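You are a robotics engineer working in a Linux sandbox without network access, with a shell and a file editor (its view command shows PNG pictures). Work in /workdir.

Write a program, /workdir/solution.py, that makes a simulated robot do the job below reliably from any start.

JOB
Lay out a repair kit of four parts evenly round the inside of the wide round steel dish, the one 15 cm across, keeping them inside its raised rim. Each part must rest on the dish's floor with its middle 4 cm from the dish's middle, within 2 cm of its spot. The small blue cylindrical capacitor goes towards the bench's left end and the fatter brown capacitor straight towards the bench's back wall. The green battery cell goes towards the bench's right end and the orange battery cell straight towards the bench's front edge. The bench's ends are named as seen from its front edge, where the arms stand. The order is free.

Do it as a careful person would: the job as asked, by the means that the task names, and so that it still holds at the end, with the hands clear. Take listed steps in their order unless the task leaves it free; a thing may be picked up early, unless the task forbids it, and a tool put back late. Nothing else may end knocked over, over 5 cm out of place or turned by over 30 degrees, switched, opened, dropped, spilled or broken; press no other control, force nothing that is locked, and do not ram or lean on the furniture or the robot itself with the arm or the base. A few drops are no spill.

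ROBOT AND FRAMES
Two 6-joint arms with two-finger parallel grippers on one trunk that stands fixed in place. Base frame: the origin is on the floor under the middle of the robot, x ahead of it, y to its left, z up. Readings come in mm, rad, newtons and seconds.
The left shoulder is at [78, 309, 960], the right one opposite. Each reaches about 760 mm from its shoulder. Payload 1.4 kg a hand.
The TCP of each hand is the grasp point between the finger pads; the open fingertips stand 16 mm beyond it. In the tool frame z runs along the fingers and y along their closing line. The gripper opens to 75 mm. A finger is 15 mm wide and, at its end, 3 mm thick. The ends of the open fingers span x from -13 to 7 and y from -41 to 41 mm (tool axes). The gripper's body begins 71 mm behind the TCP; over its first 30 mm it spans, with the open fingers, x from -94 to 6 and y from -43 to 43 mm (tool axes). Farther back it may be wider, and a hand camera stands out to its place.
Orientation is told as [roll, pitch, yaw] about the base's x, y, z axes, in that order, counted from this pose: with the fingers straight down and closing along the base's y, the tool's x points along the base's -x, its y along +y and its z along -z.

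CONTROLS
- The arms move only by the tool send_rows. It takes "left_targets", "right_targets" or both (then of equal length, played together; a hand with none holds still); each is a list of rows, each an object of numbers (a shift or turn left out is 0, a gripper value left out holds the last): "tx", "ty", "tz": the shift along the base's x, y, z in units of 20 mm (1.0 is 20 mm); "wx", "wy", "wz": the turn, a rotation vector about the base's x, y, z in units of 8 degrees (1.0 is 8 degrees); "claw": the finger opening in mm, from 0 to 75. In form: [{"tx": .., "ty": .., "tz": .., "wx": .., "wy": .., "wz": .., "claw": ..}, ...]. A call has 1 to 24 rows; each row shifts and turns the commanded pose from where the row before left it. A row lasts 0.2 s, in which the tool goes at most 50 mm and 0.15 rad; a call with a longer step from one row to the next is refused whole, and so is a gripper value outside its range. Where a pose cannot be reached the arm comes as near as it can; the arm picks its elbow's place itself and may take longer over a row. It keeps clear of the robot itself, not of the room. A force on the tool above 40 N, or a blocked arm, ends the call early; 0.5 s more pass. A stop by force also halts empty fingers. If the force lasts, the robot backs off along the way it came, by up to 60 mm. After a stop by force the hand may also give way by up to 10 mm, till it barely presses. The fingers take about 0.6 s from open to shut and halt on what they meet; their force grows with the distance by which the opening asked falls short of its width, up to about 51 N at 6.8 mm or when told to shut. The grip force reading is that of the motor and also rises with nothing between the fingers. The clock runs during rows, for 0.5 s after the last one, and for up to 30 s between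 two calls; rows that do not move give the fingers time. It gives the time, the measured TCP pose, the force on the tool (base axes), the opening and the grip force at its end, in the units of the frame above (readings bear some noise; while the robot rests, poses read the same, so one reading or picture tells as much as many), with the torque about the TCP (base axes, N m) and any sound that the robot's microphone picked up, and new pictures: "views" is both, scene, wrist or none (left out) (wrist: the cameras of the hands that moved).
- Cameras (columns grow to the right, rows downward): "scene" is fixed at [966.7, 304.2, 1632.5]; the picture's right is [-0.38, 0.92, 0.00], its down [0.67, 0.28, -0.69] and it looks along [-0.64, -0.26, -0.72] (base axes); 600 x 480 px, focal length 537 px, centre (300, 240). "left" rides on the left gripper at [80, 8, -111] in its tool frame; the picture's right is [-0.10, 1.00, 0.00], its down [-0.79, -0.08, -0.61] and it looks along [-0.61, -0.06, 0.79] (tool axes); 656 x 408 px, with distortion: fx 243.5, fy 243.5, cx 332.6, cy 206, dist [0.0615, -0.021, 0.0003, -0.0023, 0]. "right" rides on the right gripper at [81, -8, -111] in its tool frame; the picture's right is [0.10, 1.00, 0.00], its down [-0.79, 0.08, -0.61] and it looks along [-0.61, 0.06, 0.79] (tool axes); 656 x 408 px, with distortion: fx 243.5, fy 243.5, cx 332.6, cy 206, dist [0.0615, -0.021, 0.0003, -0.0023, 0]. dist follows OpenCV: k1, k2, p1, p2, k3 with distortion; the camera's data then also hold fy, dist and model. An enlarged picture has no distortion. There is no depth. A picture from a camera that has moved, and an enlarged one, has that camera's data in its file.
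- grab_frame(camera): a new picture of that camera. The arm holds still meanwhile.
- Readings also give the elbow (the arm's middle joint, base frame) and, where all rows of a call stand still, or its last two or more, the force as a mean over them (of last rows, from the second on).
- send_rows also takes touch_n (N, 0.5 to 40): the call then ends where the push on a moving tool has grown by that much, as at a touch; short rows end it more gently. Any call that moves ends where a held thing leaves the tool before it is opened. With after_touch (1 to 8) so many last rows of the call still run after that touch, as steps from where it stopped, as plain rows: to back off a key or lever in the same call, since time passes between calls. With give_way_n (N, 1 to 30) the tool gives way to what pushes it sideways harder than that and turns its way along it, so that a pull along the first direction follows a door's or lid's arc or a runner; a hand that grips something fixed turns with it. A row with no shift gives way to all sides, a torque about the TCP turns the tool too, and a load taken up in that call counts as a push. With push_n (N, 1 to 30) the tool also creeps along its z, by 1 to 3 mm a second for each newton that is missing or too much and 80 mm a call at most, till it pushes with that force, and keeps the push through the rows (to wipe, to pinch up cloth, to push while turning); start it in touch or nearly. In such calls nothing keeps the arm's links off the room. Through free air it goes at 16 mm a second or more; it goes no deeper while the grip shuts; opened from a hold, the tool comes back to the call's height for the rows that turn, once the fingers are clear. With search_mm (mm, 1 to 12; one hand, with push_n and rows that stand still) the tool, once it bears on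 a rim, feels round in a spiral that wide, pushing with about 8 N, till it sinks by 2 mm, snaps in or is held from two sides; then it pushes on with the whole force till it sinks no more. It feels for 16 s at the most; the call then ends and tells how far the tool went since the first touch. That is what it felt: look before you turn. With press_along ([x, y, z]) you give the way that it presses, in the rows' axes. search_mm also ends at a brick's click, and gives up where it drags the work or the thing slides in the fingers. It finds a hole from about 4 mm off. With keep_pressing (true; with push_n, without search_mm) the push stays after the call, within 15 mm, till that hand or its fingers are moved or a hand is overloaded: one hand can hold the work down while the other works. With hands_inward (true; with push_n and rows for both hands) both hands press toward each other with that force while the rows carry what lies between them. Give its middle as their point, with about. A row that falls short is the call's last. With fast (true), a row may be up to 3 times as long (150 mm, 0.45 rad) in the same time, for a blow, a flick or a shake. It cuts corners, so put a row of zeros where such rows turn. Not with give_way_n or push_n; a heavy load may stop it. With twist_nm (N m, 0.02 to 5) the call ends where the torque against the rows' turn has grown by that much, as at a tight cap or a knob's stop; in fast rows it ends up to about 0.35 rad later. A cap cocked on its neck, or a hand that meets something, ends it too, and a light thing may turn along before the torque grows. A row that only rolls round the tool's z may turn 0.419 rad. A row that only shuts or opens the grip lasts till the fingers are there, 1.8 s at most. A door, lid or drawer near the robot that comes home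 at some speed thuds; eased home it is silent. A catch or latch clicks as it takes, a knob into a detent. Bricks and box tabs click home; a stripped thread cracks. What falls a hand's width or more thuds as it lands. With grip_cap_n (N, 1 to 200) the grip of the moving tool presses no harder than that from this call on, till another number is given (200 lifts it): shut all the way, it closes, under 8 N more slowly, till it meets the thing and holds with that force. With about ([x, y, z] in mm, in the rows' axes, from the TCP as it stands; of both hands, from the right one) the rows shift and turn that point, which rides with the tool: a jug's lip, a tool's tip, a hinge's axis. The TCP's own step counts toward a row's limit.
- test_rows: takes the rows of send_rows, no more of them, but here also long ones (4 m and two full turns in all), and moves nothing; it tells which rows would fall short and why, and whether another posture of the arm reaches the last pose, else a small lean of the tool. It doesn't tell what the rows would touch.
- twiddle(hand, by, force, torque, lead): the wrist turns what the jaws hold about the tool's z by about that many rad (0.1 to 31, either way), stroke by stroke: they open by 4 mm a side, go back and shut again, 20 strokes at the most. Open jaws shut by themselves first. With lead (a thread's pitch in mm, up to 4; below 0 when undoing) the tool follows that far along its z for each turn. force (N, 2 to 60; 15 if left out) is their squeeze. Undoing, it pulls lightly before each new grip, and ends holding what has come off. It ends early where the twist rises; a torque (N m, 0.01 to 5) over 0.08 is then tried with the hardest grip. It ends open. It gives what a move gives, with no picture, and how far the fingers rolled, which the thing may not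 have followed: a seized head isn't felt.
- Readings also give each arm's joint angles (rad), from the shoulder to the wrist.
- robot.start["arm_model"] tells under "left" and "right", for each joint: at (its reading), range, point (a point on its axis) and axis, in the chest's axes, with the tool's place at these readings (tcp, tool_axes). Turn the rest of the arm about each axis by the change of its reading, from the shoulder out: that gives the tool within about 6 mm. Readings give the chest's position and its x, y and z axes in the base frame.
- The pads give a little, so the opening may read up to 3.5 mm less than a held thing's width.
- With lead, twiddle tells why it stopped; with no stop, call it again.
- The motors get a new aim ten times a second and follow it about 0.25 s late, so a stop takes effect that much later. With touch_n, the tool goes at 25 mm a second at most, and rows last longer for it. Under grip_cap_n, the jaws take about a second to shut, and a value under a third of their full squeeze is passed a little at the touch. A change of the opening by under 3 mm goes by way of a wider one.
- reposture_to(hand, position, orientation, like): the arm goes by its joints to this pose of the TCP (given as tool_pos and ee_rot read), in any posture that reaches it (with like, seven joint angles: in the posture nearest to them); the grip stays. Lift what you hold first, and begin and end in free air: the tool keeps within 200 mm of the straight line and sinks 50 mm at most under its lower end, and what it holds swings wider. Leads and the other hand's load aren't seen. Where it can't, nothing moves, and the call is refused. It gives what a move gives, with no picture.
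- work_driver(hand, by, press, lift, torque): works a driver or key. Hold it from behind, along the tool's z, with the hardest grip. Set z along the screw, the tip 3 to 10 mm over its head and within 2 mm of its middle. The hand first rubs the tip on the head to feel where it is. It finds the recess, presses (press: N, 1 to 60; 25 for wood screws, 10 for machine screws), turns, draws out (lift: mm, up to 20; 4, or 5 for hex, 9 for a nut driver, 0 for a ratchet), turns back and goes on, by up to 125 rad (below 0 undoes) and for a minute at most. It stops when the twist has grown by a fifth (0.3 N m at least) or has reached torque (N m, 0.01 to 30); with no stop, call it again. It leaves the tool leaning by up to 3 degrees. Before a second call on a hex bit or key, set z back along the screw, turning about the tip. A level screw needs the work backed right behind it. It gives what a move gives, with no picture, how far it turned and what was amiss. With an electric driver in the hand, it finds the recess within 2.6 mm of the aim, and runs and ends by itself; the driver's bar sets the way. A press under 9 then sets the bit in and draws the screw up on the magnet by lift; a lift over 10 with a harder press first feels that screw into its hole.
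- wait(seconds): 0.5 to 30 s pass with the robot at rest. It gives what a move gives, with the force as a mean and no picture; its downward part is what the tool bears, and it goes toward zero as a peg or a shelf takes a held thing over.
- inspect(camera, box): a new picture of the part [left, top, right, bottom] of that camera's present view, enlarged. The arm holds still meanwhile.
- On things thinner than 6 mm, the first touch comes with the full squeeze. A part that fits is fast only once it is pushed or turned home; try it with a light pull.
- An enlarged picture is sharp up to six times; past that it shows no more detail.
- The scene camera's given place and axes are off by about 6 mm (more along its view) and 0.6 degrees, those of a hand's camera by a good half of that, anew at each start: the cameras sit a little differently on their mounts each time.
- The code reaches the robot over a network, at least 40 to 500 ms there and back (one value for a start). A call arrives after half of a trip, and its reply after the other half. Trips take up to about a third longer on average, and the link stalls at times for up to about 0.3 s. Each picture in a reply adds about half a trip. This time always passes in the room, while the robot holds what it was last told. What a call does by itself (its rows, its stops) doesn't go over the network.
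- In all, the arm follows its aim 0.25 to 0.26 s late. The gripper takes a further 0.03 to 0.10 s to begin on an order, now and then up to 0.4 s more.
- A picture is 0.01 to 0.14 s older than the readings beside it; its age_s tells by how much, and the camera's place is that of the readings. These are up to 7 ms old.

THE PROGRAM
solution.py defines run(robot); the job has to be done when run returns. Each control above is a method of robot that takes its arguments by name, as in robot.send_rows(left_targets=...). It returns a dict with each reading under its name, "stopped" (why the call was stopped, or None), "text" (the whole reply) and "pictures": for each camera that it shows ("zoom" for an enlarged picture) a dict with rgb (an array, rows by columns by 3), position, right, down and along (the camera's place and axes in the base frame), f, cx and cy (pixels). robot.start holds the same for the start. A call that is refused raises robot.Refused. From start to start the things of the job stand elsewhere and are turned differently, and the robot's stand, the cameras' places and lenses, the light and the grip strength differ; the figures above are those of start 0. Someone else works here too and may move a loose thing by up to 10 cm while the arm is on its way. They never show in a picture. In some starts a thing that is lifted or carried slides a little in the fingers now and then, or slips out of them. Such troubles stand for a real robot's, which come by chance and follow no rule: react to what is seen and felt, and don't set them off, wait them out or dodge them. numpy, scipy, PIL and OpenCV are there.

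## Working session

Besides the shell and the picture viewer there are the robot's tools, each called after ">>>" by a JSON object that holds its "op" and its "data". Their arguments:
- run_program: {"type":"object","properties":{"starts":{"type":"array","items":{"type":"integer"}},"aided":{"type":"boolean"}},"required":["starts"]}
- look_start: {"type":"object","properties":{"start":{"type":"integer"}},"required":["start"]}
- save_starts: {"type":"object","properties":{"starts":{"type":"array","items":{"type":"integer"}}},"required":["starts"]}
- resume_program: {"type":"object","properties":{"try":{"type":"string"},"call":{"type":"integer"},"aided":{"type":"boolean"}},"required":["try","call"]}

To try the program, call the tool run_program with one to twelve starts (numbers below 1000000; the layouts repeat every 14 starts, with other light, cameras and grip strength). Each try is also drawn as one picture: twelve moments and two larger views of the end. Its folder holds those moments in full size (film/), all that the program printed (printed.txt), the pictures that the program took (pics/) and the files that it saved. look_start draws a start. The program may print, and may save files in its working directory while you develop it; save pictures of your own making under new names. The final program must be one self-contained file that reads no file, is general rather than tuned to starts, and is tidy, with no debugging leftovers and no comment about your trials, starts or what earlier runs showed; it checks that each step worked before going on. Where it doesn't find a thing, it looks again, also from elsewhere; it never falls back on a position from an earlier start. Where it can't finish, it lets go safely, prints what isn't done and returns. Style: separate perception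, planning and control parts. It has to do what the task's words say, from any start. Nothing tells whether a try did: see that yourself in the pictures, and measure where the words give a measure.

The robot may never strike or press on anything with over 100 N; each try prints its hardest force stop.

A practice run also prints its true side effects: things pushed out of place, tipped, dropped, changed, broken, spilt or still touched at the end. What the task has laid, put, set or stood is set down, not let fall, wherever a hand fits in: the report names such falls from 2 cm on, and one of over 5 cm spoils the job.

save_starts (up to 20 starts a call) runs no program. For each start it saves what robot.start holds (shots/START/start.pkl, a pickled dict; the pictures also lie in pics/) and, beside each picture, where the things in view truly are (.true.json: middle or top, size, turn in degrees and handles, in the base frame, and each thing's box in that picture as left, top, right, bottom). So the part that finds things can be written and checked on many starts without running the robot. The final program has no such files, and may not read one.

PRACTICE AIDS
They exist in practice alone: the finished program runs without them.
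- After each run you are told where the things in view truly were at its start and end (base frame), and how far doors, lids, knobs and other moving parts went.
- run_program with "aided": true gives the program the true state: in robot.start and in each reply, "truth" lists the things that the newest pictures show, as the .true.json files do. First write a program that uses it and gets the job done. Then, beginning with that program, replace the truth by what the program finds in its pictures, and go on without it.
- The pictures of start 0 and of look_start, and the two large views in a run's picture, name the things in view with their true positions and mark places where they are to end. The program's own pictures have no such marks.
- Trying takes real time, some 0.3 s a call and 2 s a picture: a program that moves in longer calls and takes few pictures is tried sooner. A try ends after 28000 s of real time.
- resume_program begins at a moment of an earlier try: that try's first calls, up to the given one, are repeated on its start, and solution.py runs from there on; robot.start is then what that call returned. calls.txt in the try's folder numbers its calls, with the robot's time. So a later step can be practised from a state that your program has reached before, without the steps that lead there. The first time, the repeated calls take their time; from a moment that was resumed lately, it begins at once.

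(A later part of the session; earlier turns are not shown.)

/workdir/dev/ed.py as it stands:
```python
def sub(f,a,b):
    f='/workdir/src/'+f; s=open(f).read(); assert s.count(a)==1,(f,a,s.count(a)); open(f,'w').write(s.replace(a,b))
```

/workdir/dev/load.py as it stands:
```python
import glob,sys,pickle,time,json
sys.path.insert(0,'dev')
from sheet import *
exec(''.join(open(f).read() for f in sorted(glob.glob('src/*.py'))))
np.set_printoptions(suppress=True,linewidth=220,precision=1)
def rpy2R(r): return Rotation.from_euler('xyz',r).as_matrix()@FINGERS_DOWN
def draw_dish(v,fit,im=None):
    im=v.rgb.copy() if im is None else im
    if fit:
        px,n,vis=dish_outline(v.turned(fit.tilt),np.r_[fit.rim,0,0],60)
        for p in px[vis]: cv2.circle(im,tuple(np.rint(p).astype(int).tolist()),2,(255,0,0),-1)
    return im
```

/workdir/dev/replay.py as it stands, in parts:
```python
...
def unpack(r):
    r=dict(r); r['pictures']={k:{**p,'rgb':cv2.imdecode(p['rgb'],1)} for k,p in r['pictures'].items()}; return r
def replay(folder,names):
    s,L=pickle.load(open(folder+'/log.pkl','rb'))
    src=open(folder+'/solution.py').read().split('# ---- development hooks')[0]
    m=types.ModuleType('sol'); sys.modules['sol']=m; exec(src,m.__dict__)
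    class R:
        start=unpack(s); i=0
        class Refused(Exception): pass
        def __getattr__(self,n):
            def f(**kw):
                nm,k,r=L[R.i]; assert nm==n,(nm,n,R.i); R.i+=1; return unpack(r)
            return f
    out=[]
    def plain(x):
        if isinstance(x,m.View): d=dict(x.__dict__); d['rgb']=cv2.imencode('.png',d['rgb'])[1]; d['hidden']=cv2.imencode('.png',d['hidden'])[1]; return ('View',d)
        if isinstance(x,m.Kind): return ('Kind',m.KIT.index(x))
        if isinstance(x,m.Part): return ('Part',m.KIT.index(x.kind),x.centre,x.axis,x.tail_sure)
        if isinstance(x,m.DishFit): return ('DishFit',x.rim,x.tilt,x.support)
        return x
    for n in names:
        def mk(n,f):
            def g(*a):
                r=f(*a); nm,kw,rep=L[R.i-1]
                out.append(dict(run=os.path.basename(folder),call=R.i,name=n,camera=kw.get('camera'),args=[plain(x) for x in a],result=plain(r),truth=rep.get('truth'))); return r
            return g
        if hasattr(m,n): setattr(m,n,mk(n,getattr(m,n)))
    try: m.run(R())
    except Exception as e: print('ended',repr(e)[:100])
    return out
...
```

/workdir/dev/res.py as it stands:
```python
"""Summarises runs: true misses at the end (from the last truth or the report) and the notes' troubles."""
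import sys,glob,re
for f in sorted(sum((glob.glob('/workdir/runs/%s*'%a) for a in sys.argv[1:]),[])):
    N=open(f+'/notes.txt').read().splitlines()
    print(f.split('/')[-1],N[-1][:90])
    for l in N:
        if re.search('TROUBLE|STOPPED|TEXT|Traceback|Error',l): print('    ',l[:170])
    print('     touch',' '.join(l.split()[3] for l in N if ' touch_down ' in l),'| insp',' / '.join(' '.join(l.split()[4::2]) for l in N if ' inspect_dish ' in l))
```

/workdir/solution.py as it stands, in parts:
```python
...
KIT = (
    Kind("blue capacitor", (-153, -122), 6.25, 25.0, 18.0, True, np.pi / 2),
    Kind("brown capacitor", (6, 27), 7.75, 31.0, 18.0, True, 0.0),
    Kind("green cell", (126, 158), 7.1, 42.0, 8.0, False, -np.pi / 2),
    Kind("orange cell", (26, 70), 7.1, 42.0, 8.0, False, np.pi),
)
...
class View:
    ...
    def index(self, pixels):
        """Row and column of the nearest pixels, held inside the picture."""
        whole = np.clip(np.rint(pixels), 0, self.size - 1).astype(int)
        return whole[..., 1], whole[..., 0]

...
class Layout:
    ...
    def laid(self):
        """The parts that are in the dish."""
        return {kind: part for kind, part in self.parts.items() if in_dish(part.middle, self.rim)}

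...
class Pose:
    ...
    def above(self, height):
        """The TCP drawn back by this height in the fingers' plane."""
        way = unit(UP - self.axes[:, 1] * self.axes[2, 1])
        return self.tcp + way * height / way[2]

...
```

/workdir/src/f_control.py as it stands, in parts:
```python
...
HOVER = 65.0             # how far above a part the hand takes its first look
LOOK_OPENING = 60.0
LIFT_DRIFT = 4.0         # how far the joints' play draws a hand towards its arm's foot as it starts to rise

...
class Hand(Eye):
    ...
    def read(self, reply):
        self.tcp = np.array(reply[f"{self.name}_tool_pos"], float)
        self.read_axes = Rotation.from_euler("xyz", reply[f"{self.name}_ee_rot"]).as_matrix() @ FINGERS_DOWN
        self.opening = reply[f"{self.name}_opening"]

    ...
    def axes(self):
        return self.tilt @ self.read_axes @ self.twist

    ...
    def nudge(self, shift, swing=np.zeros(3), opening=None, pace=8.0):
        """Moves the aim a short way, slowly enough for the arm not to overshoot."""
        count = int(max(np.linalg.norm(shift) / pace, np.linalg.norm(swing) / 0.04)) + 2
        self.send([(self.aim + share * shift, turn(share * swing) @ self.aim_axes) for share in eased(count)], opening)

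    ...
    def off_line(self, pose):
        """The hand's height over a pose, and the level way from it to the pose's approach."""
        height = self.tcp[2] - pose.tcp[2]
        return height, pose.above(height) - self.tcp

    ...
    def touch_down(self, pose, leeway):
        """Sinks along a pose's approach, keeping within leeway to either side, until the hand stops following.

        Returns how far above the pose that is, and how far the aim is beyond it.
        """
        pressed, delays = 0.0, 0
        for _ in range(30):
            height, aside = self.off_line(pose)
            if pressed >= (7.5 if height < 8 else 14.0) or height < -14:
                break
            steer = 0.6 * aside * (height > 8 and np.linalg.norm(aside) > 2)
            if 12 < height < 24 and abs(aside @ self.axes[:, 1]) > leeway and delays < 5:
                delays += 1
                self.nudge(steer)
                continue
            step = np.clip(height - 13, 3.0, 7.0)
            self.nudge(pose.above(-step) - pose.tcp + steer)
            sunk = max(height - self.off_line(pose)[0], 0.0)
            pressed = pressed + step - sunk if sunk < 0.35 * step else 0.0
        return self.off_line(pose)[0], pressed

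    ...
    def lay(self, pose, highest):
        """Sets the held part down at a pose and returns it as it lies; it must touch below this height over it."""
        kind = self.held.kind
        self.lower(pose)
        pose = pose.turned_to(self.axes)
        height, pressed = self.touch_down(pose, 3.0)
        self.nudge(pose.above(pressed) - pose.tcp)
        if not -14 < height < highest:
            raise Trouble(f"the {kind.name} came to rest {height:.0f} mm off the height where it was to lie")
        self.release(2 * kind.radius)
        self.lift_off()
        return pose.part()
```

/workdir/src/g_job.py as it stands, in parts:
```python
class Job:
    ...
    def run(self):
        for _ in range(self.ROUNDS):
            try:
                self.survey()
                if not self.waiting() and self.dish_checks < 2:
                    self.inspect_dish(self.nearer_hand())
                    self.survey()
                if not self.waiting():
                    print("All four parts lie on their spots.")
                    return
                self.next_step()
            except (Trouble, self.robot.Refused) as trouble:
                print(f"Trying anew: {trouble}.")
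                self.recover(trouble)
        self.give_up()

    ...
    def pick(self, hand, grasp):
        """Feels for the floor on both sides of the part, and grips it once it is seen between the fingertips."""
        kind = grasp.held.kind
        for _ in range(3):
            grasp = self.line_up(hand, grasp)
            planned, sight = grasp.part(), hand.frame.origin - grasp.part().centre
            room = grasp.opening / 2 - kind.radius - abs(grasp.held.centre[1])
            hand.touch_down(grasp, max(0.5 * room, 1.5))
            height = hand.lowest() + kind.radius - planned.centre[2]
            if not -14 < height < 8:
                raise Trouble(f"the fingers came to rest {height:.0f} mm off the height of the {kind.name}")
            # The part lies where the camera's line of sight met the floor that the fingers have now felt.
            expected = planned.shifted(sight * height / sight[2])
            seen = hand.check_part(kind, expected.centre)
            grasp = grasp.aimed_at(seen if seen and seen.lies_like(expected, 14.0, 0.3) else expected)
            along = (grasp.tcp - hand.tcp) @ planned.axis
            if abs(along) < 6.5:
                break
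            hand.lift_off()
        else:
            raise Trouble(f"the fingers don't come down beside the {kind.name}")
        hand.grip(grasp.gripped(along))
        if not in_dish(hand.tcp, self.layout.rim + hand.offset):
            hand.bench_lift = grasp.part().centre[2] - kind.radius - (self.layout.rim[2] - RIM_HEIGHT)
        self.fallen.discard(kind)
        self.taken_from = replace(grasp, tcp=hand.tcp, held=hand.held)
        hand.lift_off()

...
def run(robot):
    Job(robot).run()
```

>>> {"op": "run_program", "data": {"starts": [26,20,21,22,24,28,29,30], "aided": true}}

```text
start 26: the program ran to its end; ended at 491 s after 316 calls; force stops 0; side effects: none; picture: runs/011_start26/film.png
truly, at the start (base frame, mm): capacitor middle [466.0, 269.0, 856.0], turned -90.0 degrees; steel parts dish middle [508.0, 83.0, 871.0], turned -90.0 degrees; capacitor middle [591.0, 317.0, 858.0], turned -90.0 degrees; battery cell middle [455.0, -265.0, 857.0], turned -90.0 degrees; battery cell middle [583.0, -256.0, 857.0], turned -90.0 degrees; windowed chip middle [653.0, 528.0, 859.0], turned -92.0 degrees
truly, at the end (base frame, mm): capacitor middle [509.0, 120.0, 870.0], turned 177.0 degrees; steel parts dish middle [508.0, 83.0, 871.0], turned -90.0 degrees; capacitor middle [553.0, 83.0, 872.0], turned 99.0 degrees; battery cell middle [511.0, 52.0, 871.0], turned 172.0 degrees; battery cell middle [470.0, 71.0, 871.0], turned -104.0 degrees; red test probe middle [634.0, -316.0, 856.0], turned -90.0 degrees
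truly, parts that move: colour trimmer turns from 0 (shut) to 240 (open) degrees: 40 at the start, 40 to 40 on the way, 40 at the end; test key slides from 0 (shut) to 2 (open) mm: -0 at the start, -0 to -0 on the way, -0 at the end; tester socket lever turns from 0 (shut) to 85 (open) degrees: 0 at the start, 0 to 0 on the way, 0 at the end
Trying anew: the fingers came to rest -14 mm off the height of the green cell.
All four parts lie on their spots.
calls 316 time 489.6 cpu 120

start 20: the program ran to its end; ended at 508 s after 307 calls; force stops 0; side effects: none; picture: runs/011_start20/film.png
truly, at the start (base frame, mm): capacitor middle [465.0, 205.0, 856.0], turned -90.0 degrees; steel parts dish middle [434.0, -14.0, 871.0], turned -90.0 degrees; capacitor middle [603.0, 193.0, 858.0], turned -90.0 degrees; battery cell middle [423.0, -374.0, 857.0], turned -90.0 degrees; battery cell middle [592.0, -359.0, 857.0], turned -90.0 degrees; blue wiping cloth middle [474.0, 728.0, 851.0]; windowed chip middle [653.0, 428.0, 859.0], turned -92.0 degrees; spare memory chip middle [652.0, 485.0, 858.0], turned -95.0 degrees; chip tray middle [672.0, 450.0, 854.0], turned -90.0 degrees; tester socket lever middle [685.0, 339.0, 901.0], turned to 0.0 degrees (shut 0.0, open 85.0); windowed chip middle [691.0, 428.0, 859.0], turned -87.0 degrees; flux brush middle [642.0, 650.0, 860.0], turned -86.0 degrees; spare memory chip middle [692.0, 485.0, 858.0], turned -86.0 degrees
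truly, at the end (base frame, mm): capacitor middle [435.0, 24.0, 870.0], turned -180.0 degrees; steel parts dish middle [434.0, -14.0, 871.0], turned -90.0 degrees; capacitor middle [475.0, -16.0, 872.0], turned -88.0 degrees; battery cell middle [434.0, -53.0, 871.0], turned 170.0 degrees; battery cell middle [394.0, -11.0, 871.0], turned 100.0 degrees; red test probe middle [634.0, -416.0, 856.0], turned -90.0 degrees
truly, parts that move: tester socket lever turns from 0 (shut) to 85 (open) degrees: 0 at the start, 0 to 0 on the way, 0 at the end; test key slides from 0 (shut) to 2 (open) mm: -0 at the start, -0 to -0 on the way, -0 at the end; colour trimmer turns from 0 (shut) to 240 (open) degrees: 40 at the start, 40 to 40 on the way, 40 at the end; top tool cabinet drawer slides from 0 (shut) to 335 (open) mm: 0 at the start, 0 to 0 on the way, 0 at the end
Trying anew: the fingers came to rest 10 mm off the height of the brown capacitor.
All four parts lie on their spots.
calls 307 time 506.5 cpu 115

start 21: the program ran to its end; ended at 386 s after 271 calls; force stops 0; side effects: none; picture: runs/011_start21/film.png
truly, at the start (base frame, mm): capacitor middle [380.0, 174.0, 856.0], turned -90.0 degrees; steel parts dish middle [428.0, -138.0, 871.0], turned -90.0 degrees; capacitor middle [498.0, 310.0, 858.0], turned -90.0 degrees; battery cell middle [441.0, -365.0, 857.0], turned -90.0 degrees; battery cell middle [524.0, -376.0, 857.0], turned -90.0 degrees; tester socket lever middle [685.0, 339.0, 901.0], turned to 0.0 degrees (shut 0.0, open 85.0); windowed chip middle [653.0, 428.0, 859.0], turned -92.0 degrees; test key middle [692.0, 280.0, 878.0], slid to -0.0 (shut 0.0, open 2.0); spare memory chip middle [652.0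, 485.0, 858.0], turned -95.0 degrees; chip tray middle [672.0, 450.0, 854.0], turned -90.0 degrees; windowed chip middle [691.0, 428.0, 859.0], turned -87.0 degrees; memory chip tester middle [718.0, 310.0, 872.0], turned -90.0 degrees
truly, at the end (base frame, mm): capacitor middle [421.0, -97.0, 870.0], turned -180.0 degrees; steel parts dish middle [428.0, -138.0, 871.0], turned -90.0 degrees; capacitor middle [472.0, -149.0, 872.0], turned -73.0 degrees; battery cell middle [434.0, -175.0, 871.0], turned -179.0 degrees; battery cell middle [389.0, -138.0, 871.0], turned 90.0 degrees; red test probe middle [634.0, -416.0, 856.0], turned -90.0 degrees
truly, parts that move: tester socket lever turns from 0 (shut) to 85 (open) degrees: 0 at the start, 0 to 0 on the way, 0 at the end; test key slides from 0 (shut) to 2 (open) mm: -0 at the start, -0 to -0 on the way, -0 at the end; colour trimmer turns from 0 (shut) to 240 (open) degrees: 40 at the start, 40 to 40 on the way, 40 at the end; top tool cabinet drawer slides from 0 (shut) to 335 (open) mm: 0 at the start, 0 to 0 on the way, 0 at the end
All four parts lie on their spots.
calls 271 time 384.7 cpu 101

start 22: the program ran to its end; ended at 401 s after 270 calls; force stops 0; side effects: none; picture: runs/011_start22/film.png
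truly, at the start (base frame, mm): capacitor middle [431.0, 293.0, 856.0], turned -90.0 degrees; steel parts dish middle [494.0, 18.0, 871.0], turned -90.0 degrees; capacitor middle [492.0, 316.0, 858.0], turned -90.0 degrees; battery cell middle [499.0, -278.0, 857.0], turned -90.0 degrees; battery cell middle [602.0, -263.0, 857.0], turned -90.0 degrees
truly, at the end (base frame, mm): capacitor middle [498.0, 55.0, 870.0], turned 176.0 degrees; steel parts dish middle [494.0, 18.0, 871.0], turned -90.0 degrees; capacitor middle [538.0, 5.0, 872.0], turned -74.0 degrees; battery cell middle [496.0, -21.0, 871.0], turned -179.0 degrees; battery cell middle [453.0, 21.0, 871.0], turned -101.0 degrees; red test probe middle [634.0, -366.0, 856.0], turned -90.0 degrees
truly, parts that move: colour trimmer turns from 0 (shut) to 240 (open) degrees: 40 at the start, 40 to 40 on the way, 40 at the end; test key slides from 0 (shut) to 2 (open) mm: -0 at the start, -0 to -0 on the way, -0 at the end; tester socket lever turns from 0 (shut) to 85 (open) degrees: 0 at the start, 0 to 0 on the way, 0 at the end
All four parts lie on their spots.
calls 270 time 399.7 cpu 102

start 24: the program ran to its end; ended at 443 s after 283 calls; force stops 0; side effects: none; picture: runs/011_start24/film.png
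truly, at the start (base frame, mm): capacitor middle [484.0, 230.0, 856.0], turned -90.0 degrees; steel parts dish middle [564.0, 29.0, 871.0], turned -90.0 degrees; capacitor middle [557.0, 205.0, 858.0], turned -90.0 degrees; battery cell middle [391.0, -283.0, 857.0], turned -90.0 degrees; battery cell middle [476.0, -265.0, 857.0], turned -90.0 degrees; blue wiping cloth middle [474.0, 778.0, 851.0]; windowed chip middle [653.0, 478.0, 859.0], turned -92.0 degrees; spare memory chip middle [652.0, 535.0, 858.0], turned -95.0 degrees; tester socket lever middle [685.0, 389.0, 901.0], turned to 0.0 degrees (shut 0.0, open 85.0); chip tray middle [672.0, 500.0, 854.0], turned -90.0 degrees
truly, at the end (base frame, mm): capacitor middle [568.0, 69.0, 870.0], turned 20.0 degrees; steel parts dish middle [564.0, 29.0, 871.0], turned -90.0 degrees; capacitor middle [611.0, 23.0, 872.0], turned -74.0 degrees; battery cell middle [565.0, -2.0, 871.0], turned -161.0 degrees; battery cell middle [533.0, 35.0, 871.0], turned -82.0 degrees; red test probe middle [634.0, -366.0, 856.0], turned -90.0 degrees
truly, parts that move: tester socket lever turns from 0 (shut) to 85 (open) degrees: 0 at the start, 0 to 0 on the way, 0 at the end; colour trimmer turns from 0 (shut) to 240 (open) degrees: 40 at the start, 40 to 40 on the way, 40 at the end; test key slides from 0 (shut) to 2 (open) mm: -0 at the start, -0 to -0 on the way, -0 at the end
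All four parts lie on their spots.
calls 283 time 441.6 cpu 105

start 28: the program ran to its end; ended at 433 s after 277 calls; force stops 0; side effects: none; picture: runs/011_start28/film.png
truly, at the start (base frame, mm): capacitor middle [480.0, 373.0, 856.0], turned -90.0 degrees; steel parts dish middle [469.0, -108.0, 871.0], turned -90.0 degrees; capacitor middle [517.0, 297.0, 858.0], turned -90.0 degrees; battery cell middle [481.0, -326.0, 857.0], turned -90.0 degrees; battery cell middle [545.0, -325.0, 857.0], turned -90.0 degrees; windowed chip middle [653.0, 478.0, 859.0], turned -92.0 degrees; spare memory chip middle [652.0, 535.0, 858.0], turned -95.0 degrees; blue wiping cloth middle [474.0, 778.0, 851.0]; tester socket lever middle [685.0, 389.0, 901.0], turned to 0.0 degrees (shut 0.0, open 85.0); chip tray middle [672.0, 500.0, 854.0], turned -90.0 degrees; windowed chip middle [691.0, 478.0, 859.0], turned -87.0 degrees
truly, at the end (base frame, mm): capacitor middle [467.0, -68.0, 870.0], turned 147.0 degrees; steel parts dish middle [469.0, -108.0, 871.0], turned -90.0 degrees; capacitor middle [513.0, -107.0, 872.0], turned 101.0 degrees; battery cell middle [475.0, -144.0, 871.0], turned 179.0 degrees; battery cell middle [432.0, -105.0, 871.0], turned 90.0 degrees; red test probe middle [634.0, -366.0, 856.0], turned -90.0 degrees
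truly, parts that move: tester socket lever turns from 0 (shut) to 85 (open) degrees: 0 at the start, 0 to 0 on the way, 0 at the end; colour trimmer turns from 0 (shut) to 240 (open) degrees: 40 at the start, 40 to 40 on the way, 40 at the end; test key slides from 0 (shut) to 2 (open) mm: -0 at the start, -0 to -0 on the way, -0 at the end
All four parts lie on their spots.
calls 277 time 431.6 cpu 103

start 29: the program ran to its end; ended at 404 s after 269 calls; force stops 0; side effects: none; picture: runs/011_start29/film.png
truly, at the start (base frame, mm): capacitor middle [491.0, 282.0, 856.0], turned -90.0 degrees; steel parts dish middle [499.0, -81.0, 871.0], turned -90.0 degrees; capacitor middle [519.0, 393.0, 858.0], turned -90.0 degrees; battery cell middle [468.0, -274.0, 857.0], turned -90.0 degrees; battery cell middle [596.0, -253.0, 857.0], turned -90.0 degrees; windowed chip middle [653.0, 528.0, 859.0], turned -92.0 degrees; tester socket lever middle [685.0, 439.0, 901.0], turned to 0.0 degrees (shut 0.0, open 85.0); chip tray middle [672.0, 550.0, 854.0], turned -90.0 degrees
truly, at the end (base frame, mm): capacitor middle [506.0, -45.0, 870.0], turned 147.0 degrees; steel parts dish middle [499.0, -81.0, 871.0], turned -90.0 degrees; capacitor middle [544.0, -84.0, 872.0], turned 97.0 degrees; battery cell middle [498.0, -119.0, 871.0], turned 167.0 degrees; battery cell middle [462.0, -80.0, 871.0], turned -91.0 degrees
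truly, parts that move: tester socket lever turns from 0 (shut) to 85 (open) degrees: 0 at the start, 0 to 0 on the way, 0 at the end; test key slides from 0 (shut) to 2 (open) mm: -0 at the start, -0 to -0 on the way, -0 at the end; eraser timer dial turns from 0 (shut) to 270 (open) degrees: 0 at the start, 0 to 0 on the way, 0 at the end; colour trimmer turns from 0 (shut) to 240 (open) degrees: 40 at the start, 40 to 40 on the way, 40 at the end
All four parts lie on their spots.
calls 269 time 403.2 cpu 100

start 30: the program ran to its end; ended at 438 s after 319 calls; force stops 0; side effects: none; picture: runs/011_start30/film.png
truly, at the start (base frame, mm): capacitor middle [531.0, 266.0, 856.0], turned -90.0 degrees; steel parts dish middle [509.0, 93.0, 871.0], turned -90.0 degrees; capacitor middle [591.0, 318.0, 858.0], turned -90.0 degrees; battery cell middle [428.0, -263.0, 857.0], turned -90.0 degrees; battery cell middle [603.0, -262.0, 857.0], turned -90.0 degrees; blue wiping cloth middle [474.0, 828.0, 851.0]; windowed chip middle [653.0, 528.0, 859.0], turned -92.0 degrees
truly, at the end (base frame, mm): capacitor middle [519.0, 131.0, 870.0], turned 6.0 degrees; steel parts dish middle [509.0, 93.0, 871.0], turned -90.0 degrees; capacitor middle [551.0, 89.0, 872.0], turned 108.0 degrees; battery cell middle [515.0, 64.0, 871.0], turned -8.0 degrees; battery cell middle [477.0, 96.0, 871.0], turned -121.0 degrees
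truly, parts that move: colour trimmer turns from 0 (shut) to 240 (open) degrees: 40 at the start, 40 to 40 on the way, 40 at the end; test key slides from 0 (shut) to 2 (open) mm: -0 at the start, -0 to -0 on the way, -0 at the end; tester socket lever turns from 0 (shut) to 85 (open) degrees: 0 at the start, 0 to 0 on the way, 0 at the end
All four parts lie on their spots.
calls 319 time 436.4 cpu 107
```

```bash
cd /workdir && python dev/res.py 011; grep -n -B14 -A3 TROUBLE runs/011_start26/notes.txt | cut -c1-190;  grep -n -B14 -A22 TROUBLE runs/011_start20/notes.txt | cut -c1-190
```

```text
011_start20 307 t506 survey  blu 3 bro 1 gre 2 ora 3
     105 t174 recover  TROUBLE the fingers came to rest 10 mm off the height of the brown capacitor
     touch -4.11 -0.43 5.45 12.19 3.67 0.31 -1.01 -0.68 -0.97 -0.49 | insp 4 246 320 397 / 5 2 320 397 / 3 2 2 397 / 4 2 2 3 / 3 1 2 3
011_start21 271 t385 survey  blu 4 bro 8 gre 8 ora 2
     touch -0.72 0.12 -1.03 1.05 1.30 -0.77 -0.10 1.90 | insp 5 453 187 276 / 8 7 187 276 / 4 8 187 2 / 4 9 8 2 / 4 8 8 2
011_start22 270 t400 survey  blu 5 bro 9 gre 6 ora 1
     touch -2.86 -0.43 0.29 0.62 -1.84 -0.37 0.97 -0.42 | insp 5 304 259 320 / 5 7 259 320 / 8 11 3 320 / 7 10 3 3 / 5 9 6 1
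011_start24 283 t442 survey  blu 3 bro 12 gre 9 ora 12
     touch -1.10 0.19 2.07 -1.68 -4.71 1.00 1.67 0.64 -0.66 | insp 3 185 323 299 / 2 6 323 299 / 3 9 8 299 / 3 8 8 11 / 3 12 9 12
011_start26 316 t490 survey  blu 4 bro 6 gre 11 ora 13
     172 t267 recover  TROUBLE the fingers came to rest -14 mm off the height of the green cell
     touch -3.39 -0.55 -0.95 -2.90 -14.16 0.23 -0.89 0.39 -1.28 | insp 4 241 313 357 / 7 10 312 357 / 6 7 312 10 / 6 7 10 9 / 4 6 11 13
011_start28 277 t432 survey  blu 2 bro 6 gre 8 ora 5
     touch -3.34 -0.41 1.41 -0.71 3.39 0.25 -0.44 -1.32 | insp 2 407 179 247 / 1 6 179 246 / 3 7 9 246 / 2 7 8 5 / 2 6 8 5
011_start29 269 t403 survey  blu 10 bro 6 gre 2 ora 3
     touch -3.67 -0.76 0.73 -1.15 -1.82 0.58 2.09 -0.94 | insp 8 479 156 223 / 7 2 156 223 / 9 6 3 222 / 11 9 3 4 / 10 6 2 3
011_start30 319 t436 survey  blu 9 bro 9 gre 13 ora 9
     touch 6.45 0.45 -1.40 -3.45 2.15 -0.24 -3.85 3.63 7.79 2.32 -0.29 | insp 6 233 323 378 / 8 8 323 378 / 8 6 13 378 / 8 7 12 9 / 9 9 13 9
76-144 t224 find_dish <dish [514.9 100.4 908.5] tilt[-4.4  2.6 -0. ] s0.84> 
77-146 t233 travel  | right [ 467.6 -221.7  955.4] [89. -3. 31.] o31.0
78-150 t235 recognise_part <gre [ 462.5 -254.   873.6] ax[-0.06, -1.0, -0.0] m1.81 1> 
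79-150 t235 calibrate_twist  | right [ 467.3 -221.8  955.1] [90. -2. 31.] o31.0
80-151 t235 recognise_part <gre [ 462.1 -254.9  873.6] ax[-0.04, -1.0, -0.0] m1.81 1> 
81-151 t235 approach <side -1 lean 32 True <pose [ 462.2 -252.3  883.8] [88.  0. 32.] o31 c0.0>> 
82-152 t242 lower  | right [ 449.5 -256.6  910. ] [87.  3. 33.] o31.0
83-153 t242 recognise_part <gre [ 460.6 -248.6  873.6] ax[-0.01, -1.0, -0.0] m1.79 1> 
84-154 t245 lower  | right [ 459.1 -249.4  905.5] [89.  0. 32.] o31.0
85-155 t245 recognise_part <gre [ 460.8 -245.2  873.6] ax[-0.03, -1.0, -0.0] m1.80 1> 
86-169 t262 touch_down -14.16 4.80 | right [ 462.4 -242.1  869.6] [89. -1. 32.] o30.9
87-169 t262 rise  | left [ 226.2  435.9 1021.7] [-140.    0.   10.] o60.4
88-171 t265 lift_off  | right [ 462.1 -242.3  885.5] [89. -0. 32.] o31.2
89-172 t267 rise  | right [ 461.8 -242.9  941. ] [89.  1. 32.] o31.2
90:172 t267 recover  TROUBLE the fingers came to rest -14 mm off the height of the green cell
91-173 t272 travel  | right [ 224.9 -437.6 1019.7] [140.   0.  10.] o31.2
92-174 t272 find_dish <dish [521.1  68.  896.6] tilt[ 0. -0. -0.] s0.95> 
93-175 t272 find_dish <dish [517.6  75.8 883.9] tilt[ 0.  0. -0.] s0.99> 
45-81 t141 calibrate_twist  | left [584.9 216.9 937.6] [ 88. -16.  26.] o32.3
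46-82 t141 recognise_part <bro [608.3 195.9 856.9] ax[0.02, -1.0, -0.0] m1.68 1> 
47-82 t141 approach <side -1 lean 26 True <pose [604.6 202.5 870.8] [ 91. -15.  26.] o32 c2.3>> 
48-83 t146 lower  | left [599.5 200.1 898.5] [ 91. -15.  26.] o32.3
49-84 t146 recognise_part <bro [607.1 195.6 858.9] ax[-0.01, -1.0, -0.0] m1.73 1> 
50-93 t158 touch_down 5.45 8.50 | left [603.1 199.2 876.2] [ 91. -16.  26.] o32.3
51-94 t158 recognise_part <bro [605.7 201.6 862.3] ax[-0.02, -1.0, -0.0] m1.59 1> 
52-97 t164 lift_off  | left [593.5 199.4 893.9] [ 91. -14.  26.] o32.3
53-98 t165 lower  | left [597.  202.9 896.7] [ 89. -15.  26.] o32.3
54-99 t165 recognise_part <bro [607.7 202.5 862.3] ax[0.01, -1.0, -0.0] m1.74 1> 
55-103 t171 touch_down 12.19 15.60 | left [598.4 208.1 886.3] [ 89. -16.  26.] o32.3
56-104 t172 lift_off  | left [598.7 208.  901.3] [ 89. -16.  26.] o32.3
57-105 t174 rise  | left [589.5 208.6 930.7] [ 89. -15.  26.] o32.3
58-105 t174 rise  | right [ 223.  -435.6 1013.7] [140.   0.  10.] o75.1
59:105 t174 recover  TROUBLE the fingers came to rest 10 mm off the height of the brown capacitor
60-107 t181 travel  | left [ 226.3  438.5 1023.6] [-140.   -0.    9.] o32.3
61-108 t181 find_dish <dish [440.5 -12.1 895.6] tilt[-0.  0. -0.] s0.96> 
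62-109 t181 find_dish <dish [434.8  -9.2 888.6] tilt[ 0.  0. -0.] s0.97> 
63-110 t181 recognise_part <bro [605.6 205.6 854.4] ax[-0.01, -1.0, -0.0] m1.55 1> 
64-111 t181 recognise_part <gre [ 419.4 -364.8  853.7] ax[-0.01, -1.0, -0.0] m1.83 1> 
65-112 t181 recognise_part <ora [ 589.1 -351.1  853.7] ax[0.0, -1.0, -0.0] m1.81 1> 
66-112 t181 survey  blu 4 bro 246 gre 320 ora 397
67-114 t201 travel  | left [583.4 216.7 940.1] [ 90. -16.  26.] o32.3
68-118 t203 recognise_part <bro [608.7 195.8 856.9] ax[0.01, -1.0, -0.0] m1.68 1> 
69-118 t203 calibrate_twist  | left [583.9 216.6 940. ] [ 89. -16.  26.] o32.3
70-119 t203 recognise_part <bro [608.6 195.4 856.9] ax[-0.0, -1.0, -0.0] m1.65 1> 
71-119 t203 approach <side -1 lean 26 True <pose [604.7 203.3 872.2] [ 90. -15.  26.] o32 c2.3>> 
72-120 t208 lower  | left [600.3 202.5 900.2] [ 90. -15.  27.] o32.3
73-121 t208 recognise_part <bro [607.4 198.1 860.3] ax[-0.03, -1.0, -0.0] m1.76 1> 
74-129 t219 touch_down 3.67 8.20 | left [604.8 201.1 875.8] [ 90. -15.  27.] o32.3
75-130 t219 recognise_part <bro [605.7 198.8 862. ] ax[-0.06, -1.0, -0.0] m1.59 1> 
76-131 t223 grip  | left [608.1 200.4 874.7] [ 90. -16.  27.] o15.1
77-133 t226 lift_off  | left [600.1 200.6 890.3] [ 89. -14.  26.] o15.1
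78-134 t228 rise  | left [590.1 200.5 930.1] [ 89. -13.  26.] o15.1
79-135 t231 travel  | left [469.7 -11.9 947.2] [90. -4. 26.] o15.1
80-138 t234 find_dish <dish [432.  -20.  898.1] tilt[ 0.6  1.9 -0. ] s0.80> 
81-139 t237 lower  | left [468.5 -11.1 904.5] [90. -2. 25.] o15.1
```

```bash
cd /workdir && cat dev/lg.py | head -40; python dev/lg.py rows 011_start20 83 104 | cut -c1-170; python dev/lg.py rows 011_start26 151 171 | cut -c1-170
```

```text
exec(open('dev/load.py').read())
def unpack(r):
    r=dict(r); r['pictures']={k:{**p,'rgb':cv2.imdecode(p['rgb'],1)} for k,p in r['pictures'].items()}; return r
def log(run):
    s,L=pickle.load(open(glob.glob(f'runs/{run}*/log.pkl')[0],'rb')); return s,L
def rows(run,a,b):
    s,L=log(run); last={}
    for i,(n,kw,r) in enumerate(L,1):
        if n!='send_rows': 
            if a<=i<=b: print(i,n,kw)
            continue
        side='left' if 'left_targets' in kw else 'right'; R=kw[side+'_targets']
        d=np.array([sum(x.get(k,0) for x in R) for k in('tx','ty','tz','wx','wy','wz')])*[20,20,20,8,8,8]
        p=np.array(r[side+'_tool_pos']); 
        if a<=i<=b: print(i,'t',r['time_s'],side[0],len(R),'cmd',d,'moved',p-last.get(side,p),'at',p,'F',r[side+'_force'],'o',r[side+'_opening'],r[side+'_gripper_force'],np.round(r[side+'_joint angles'],3).tolist() if len(sys.argv)>5 else '',r['stopped'] or '')
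        last[side]=p
def pics(run,idx,cols=3):
    s,L=log(run); ims=[]
    for i in idx:
        im=pic(unpack(L[i-1][2]))['rgb'].copy(); cv2.putText(im,str(i),(5,25),0,0.8,(255,255,0),2); ims.append(im)
    sheet(ims,'dev/a.png',cols=cols,size=(656,408) if cols<=3 else (492,306))
if __name__=='__main__':
    if sys.argv[1]=='rows': rows(sys.argv[2],int(sys.argv[3]),int(sys.argv[4]))
    else: pics(sys.argv[2],[int(x) for x in sys.argv[3:]],3 if len(sys.argv)<13 else 4)
83 t 146.2 l 7 cmd [ 13.3 -14.5 -42.8  -0.1   0.7   2.4] moved [ 14.7 -16.9 -38.9] at [599.5 200.1 898.5] F [-7.4, 0.5, -0.3] o 32.3 0.0  
84 inspect {'camera': 'left', 'box': [224, 80, 426, 206]}
85 t 148.5 l 2 cmd [-0.1  0.2 -7.   0.   0.   0. ] moved [ 0.6  0.2 -6.2] at [600.1 200.3 892.3] F [0.1, 0.3, 1.8] o 32.3 0.1  
86 t 149.7 l 2 cmd [ 0.6  0.1 -7.   0.   0.   0. ] moved [ 1.  -0.2 -6.1] at [601.1 200.1 886.2] F [2.1, 0.8, 2.5] o 32.3 0.1  
87 t 150.8 l 2 cmd [ 0.8  0.  -3.   0.   0.   0. ] moved [ 0.3 -0.5 -3.2] at [601.4 199.6 883. ] F [0.1, 0.9, 2.6] o 32.3 0.0  
88 t 152.0 l 2 cmd [ 0.8  0.  -3.   0.   0.   0. ] moved [ 0.2  0.3 -2.5] at [601.6 199.9 880.5] F [-2.5, -0.4, 1.1] o 32.3 0.2  
89 t 153.2 l 2 cmd [ 0.8  0.  -3.   0.   0.   0. ] moved [ 1.  -0.5 -2.7] at [602.6 199.4 877.8] F [-0.8, 0.9, 1.5] o 32.3 0.0  
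90 t 154.4 l 2 cmd [ 0.8  0.  -3.   0.   0.   0. ] moved [ 0.3  0.  -1.1] at [602.9 199.4 876.7] F [-6.4, 1.7, 1.9] o 32.3 0.8  
91 t 155.6 l 2 cmd [ 0.8  0.  -3.   0.   0.   0. ] moved [ 0.  -0.3 -0.2] at [602.9 199.1 876.5] F [-6.9, 0.5, 3.5] o 32.3 0.0  
92 t 156.8 l 2 cmd [ 0.8  0.  -3.   0.   0.   0. ] moved [ 0.1  0.3 -0.2] at [603.  199.4 876.3] F [-5.8, 1.7, 3.0] o 32.3 0.3  
93 t 157.9 l 2 cmd [ 0.8  0.  -3.   0.   0.   0. ] moved [ 0.1 -0.2 -0.1] at [603.1 199.2 876.2] F [-2.3, 0.2, 5.7] o 32.3 0.3  
94 inspect {'camera': 'left', 'box': [219, 106, 441, 244]}
95 t 160.8 l 4 cmd [-1.7 -0.8 20.   0.   0.   0. ] moved [ 2.1 -0.2  6.6] at [605.2 199.  882.8] F [-12.9, 0.3, -1.6] o 32.3 0.0  
96 t 162.2 l 3 cmd [-5.7  0.1 13.4  0.   0.   0. ] moved [-5.3  0.1 -1. ] at [599.9 199.1 881.8] F [7.8, 0.9, 0.3] o 32.3 0.1  
97 t 163.5 l 3 cmd [-3.2  0.  14.4  0.   0.   0. ] moved [-6.4  0.3 12.1] at [593.5 199.4 893.9] F [-9.1, 1.0, -3.3] o 32.3 0.1  
98 t 164.7 l 2 cmd [ 3.5  7.1  0.  -0.2 -1.7 -1.5] moved [3.5 3.5 2.8] at [597.  202.9 896.7] F [8.5, 0.2, 0.9] o 32.3 0.1  
99 inspect {'camera': 'left', 'box': [225, 84, 431, 212]}
100 t 167.2 l 2 cmd [ 2.7  2.7 -7.   0.   0.   0. ] moved [ 1.7  4.7 -0.5] at [598.7 207.6 896.2] F [5.9, -0.8, 0.6] o 32.3 0.0  
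101 t 168.4 l 2 cmd [ 1.9 -0.  -7.   0.   0.   0. ] moved [ 4.6 -0.1  0.6] at [603.3 207.5 896.8] F [-0.5, -0.8, 1.3] o 32.3 0.0  
102 t 169.6 l 2 cmd [-3.  -0.1  0.   0.   0.   0. ] moved [-4.5  0.3 -9.6] at [598.8 207.8 887.2] F [11.1, -0.6, 1.3] o 32.3 0.1  
103 t 170.7 l 2 cmd [ 2.1 -0.3 -3.   0.   0.   0. ] moved [-0.4  0.3 -0.9] at [598.4 208.1 886.3] F [-1.9, -0.5, -0.2] o 32.3 0.1  
104 t 172.3 l 4 cmd [-1.6 -0.6 20.   0.   0.   0. ] moved [ 0.3 -0.1 15. ] at [598.7 208.  901.3] F [-6.8, -0.5, -3.2] o 32.3 0.0  
151 inspect {'camera': 'right', 'box': [244, 70, 406, 170]}
152 t 241.8 r 9 cmd [ -5.1 -30.5 -47.3  -1.1   1.7  -2.5] moved [-18.1 -34.9 -45.4] at [ 449.5 -256.6  910. ] F [6.6, 3.0, 1.6] o 31.0 0.0  
153 inspect {'camera': 'right', 'box': [252, 77, 467, 210]}
154 t 245.1 r 3 cmd [11.1 10.6 -2.2  0.7 -2.9  2.1] moved [ 9.6  7.2 -4.5] at [ 459.1 -249.4  905.5] F [2.7, -0.7, 0.0] o 31.0 0.0  
155 inspect {'camera': 'right', 'box': [230, 82, 446, 216]}
156 t 248.2 r 3 cmd [ 1.1  4.1 -7.   0.   0.   0. ] moved [ 2.9  4.3 -0.8] at [ 462.  -245.1  904.7] F [1.5, 0.3, 0.1] o 31.0 0.1  
157 t 249.2 r 2 cmd [-0.6  1.5 -7.   0.   0.   0. ] moved [ 1.   2.1 -4.5] at [ 463.  -243.   900.2] F [1.3, 0.3, 1.4] o 31.0 0.1  
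158 t 250.3 r 2 cmd [-1.2  0.2 -3.4  0.   0.   0. ] moved [-2.   0.2 -4.6] at [ 461.  -242.8  895.6] F [1.1, -0.1, 1.4] o 31.0 0.2  
159 t 251.4 r 2 cmd [-0.  0. -3.  0.  0.  0.] moved [-0.1 -0.1 -2.8] at [ 460.9 -242.9  892.8] F [0.9, -0.9, 1.9] o 31.0 0.0  
160 t 252.4 r 2 cmd [-0.  0. -3.  0.  0.  0.] moved [ 0.6  0.4 -2.3] at [ 461.5 -242.5  890.5] F [0.5, -0.4, 1.7] o 31.0 0.1  
161 t 253.5 r 2 cmd [-0.  0. -3.  0.  0.  0.] moved [-0.1 -0.1 -2. ] at [ 461.4 -242.6  888.5] F [-0.6, -0.4, 2.1] o 31.0 0.0  
162 t 254.6 r 2 cmd [-0.  0. -3.  0.  0.  0.] moved [ 0.1  0.2 -1.7] at [ 461.5 -242.4  886.8] F [-0.5, -0.4, 2.1] o 31.0 0.1  
163 t 255.6 r 2 cmd [-0.  0. -3.  0.  0.  0.] moved [-0.1 -0.2 -3.7] at [ 461.4 -242.6  883.1] F [-0.6, -1.4, 2.4] o 31.0 0.1  
164 t 256.7 r 2 cmd [-0.  0. -3.  0.  0.  0.] moved [-0.5  0.2 -3.3] at [ 460.9 -242.4  879.8] F [0.1, -0.2, 1.2] o 31.0 0.1  
165 t 257.8 r 2 cmd [-0.  0. -3.  0.  0.  0.] moved [ 0.2  0.2 -2.3] at [ 461.1 -242.2  877.5] F [0.1, -0.1, 1.1] o 31.0 0.0  
166 t 258.8 r 2 cmd [-0.  0. -3.  0.  0.  0.] moved [ 1.   0.1 -3.5] at [ 462.1 -242.1  874. ] F [0.0, -0.4, 1.1] o 31.0 0.1  
167 t 259.9 r 2 cmd [-0.  0. -3.  0.  0.  0.] moved [-0.7 -0.2 -3.2] at [ 461.4 -242.3  870.8] F [-1.8, -0.7, 1.8] o 31.0 0.1  
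168 t 261.0 r 2 cmd [-0.  0. -3.  0.  0.  0.] moved [ 0.6  0.3 -0.9] at [ 462.  -242.   869.9] F [1.3, 0.9, 2.9] o 31.0 0.0  
169 t 262.0 r 2 cmd [-0.  0. -3.  0.  0.  0.] moved [ 0.4 -0.1 -0.3] at [ 462.4 -242.1  869.6] F [2.3, 1.0, 4.5] o 30.9 0.1  
170 t 263.5 r 4 cmd [ 3.6  0.6 20.   0.   0.   0. ] moved [ 0.9  0.1 11.8] at [ 463.3 -242.   881.4] F [-4.5, -1.5, 0.2] o 31.2 0.2  
171 t 264.8 r 3 cmd [-0.7 -0.   8.2  0.   0.   0. ] moved [-1.2 -0.3  4.1] at [ 462.1 -242.3  885.5] F [-4.0, -1.9, -2.0] o 31.2 0.0  
```

```bash
cd /workdir && python - <<'EOF'
exec(open('/workdir/dev/ed.py').read())
f='f_control.py'
sub(f,'''        pressed, delays = 0.0, 0
        for _ in range(30):
            height, aside = self.off_line(pose)
            if pressed >= (7.5 if height < 8 else 14.0) or height < -14:
                break
            steer = 0.6 * aside * (height > 8 and np.linalg.norm(aside) > 2)
            if 12 < height < 24 and abs(aside @ self.axes[:, 1]) > leeway and delays < 5:
                delays += 1
                self.nudge(steer)
                continue
            step = np.clip(height - 13, 3.0, 7.0)
            self.nudge(pose.above(-step) - pose.tcp + steer)
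            sunk = max(height - self.off_line(pose)[0], 0.0)
            pressed = pressed + step - sunk if sunk < 0.35 * step else 0.0
''','''        pressed, delays = -6.0, 0    # an arm that has just risen is slow to follow
        for _ in range(34):
            height, aside = self.off_line(pose)
            if pressed >= (7.5 if height < 8 else 14.0) or height < -DEEPEST:
                break
            step = np.clip(height - 13, 3.0, 7.0)
            if 12 < height < 24 and abs(aside @ self.axes[:, 1]) > leeway and delays < 5:
                step, delays = 0.0, delays + 1
            self.nudge(pose.above(-step) - pose.tcp + 0.6 * aside * (height > 8 and np.linalg.norm(aside) > 1.5))
            sunk = max(height - self.off_line(pose)[0], 0.0)
            pressed = pressed + step - sunk if sunk < 0.35 * max(step, 3.0) else 0.0
''')
sub(f,'''        if not -14 < height < highest:''','''        if not -DEEPEST < height < highest:''')
sub(f,'''LOOK_OPENING = 60.0
''','''DEEPEST = 24.0           # how far below its likely height a floor is felt for
LOOK_OPENING = 60.0
''')
sub('g_job.py','if not -14 < height < 8:','if not -DEEPEST < height < 8:')
EOF
cat > dev/an36.py <<'EOF'
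"""Per laying: planned, inspected and true place of the part relative to the dish."""
import sys,pickle,glob,cv2,numpy as np,types,os,io,contextlib
np.set_printoptions(suppress=True,linewidth=220,precision=1)
from replay import unpack
def go(folder):
    s,L=pickle.load(open(folder+'/log.pkl','rb'))
    src=open(folder+'/solution.py').read().split('# ---- development hooks')[0]
    m=types.ModuleType('sol'); sys.modules['sol']=m; exec(src,m.__dict__)
    class R:
        start=unpack(s); i=0
        class Refused(Exception): pass
        def __getattr__(self,n):
            def f(**kw):
                nm,k,r=L[R.i]; assert nm==n,(nm,n,R.i); R.i+=1; return unpack(r)
            return f
    ev=[]; J=[]
    def wrap(cls,n,post):
        f=getattr(cls,n)
        def g(*a,**k):
            i0=R.i; r=f(*a,**k); ev.append((n,i0,R.i,post(a,r))); return r
        setattr(cls,n,g)
    P=lambda p:(m.KIT.index(p.kind),p.centre,p.axis,p.tail_sure)
    wrap(m.Hand,'lay',lambda a,r:dict(part=P(r),axes=a[0].axes,hand=a[0].name,held=P(a[1].held),pose=(a[1].tcp,a[1].axes)))
    wrap(m.Hand,'find_dish',lambda a,r:r)
    wrap(m.Hand,'touch_down',lambda a,r:dict(r=r,tcp=a[0].tcp,axes=a[0].axes,pose=a[1].tcp))
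    wrap(m.Hand,'grip',lambda a,r:dict(tcp=a[0].tcp,axes=a[0].axes,held=P(a[1])))
    wrap(m.Job,'inspect_dish',lambda a,r:dict(rim=a[0].layout.rim,parts=[P(p) for p in a[0].layout.laid().values()]))
    with contextlib.redirect_stdout(io.StringIO()):
        try: m.run(R())
        except Exception as e: print('ended',repr(e)[:100],file=sys.stderr)
    pickle.dump((ev,[r.get('truth') for _,_,r in L]),open('data/ev_'+os.path.basename(folder)+'.p','wb'))
for f in sys.argv[1:]: go(f)
EOF
ls -d runs/01[01]* | OMP_NUM_THREADS=1 xargs -P2 -n1 python dev/an36.py; ls data/ev_*
```

```text
Still running in the background as job /tmp/bash_jobs.1000/72935f636051 (pid 4874).
```

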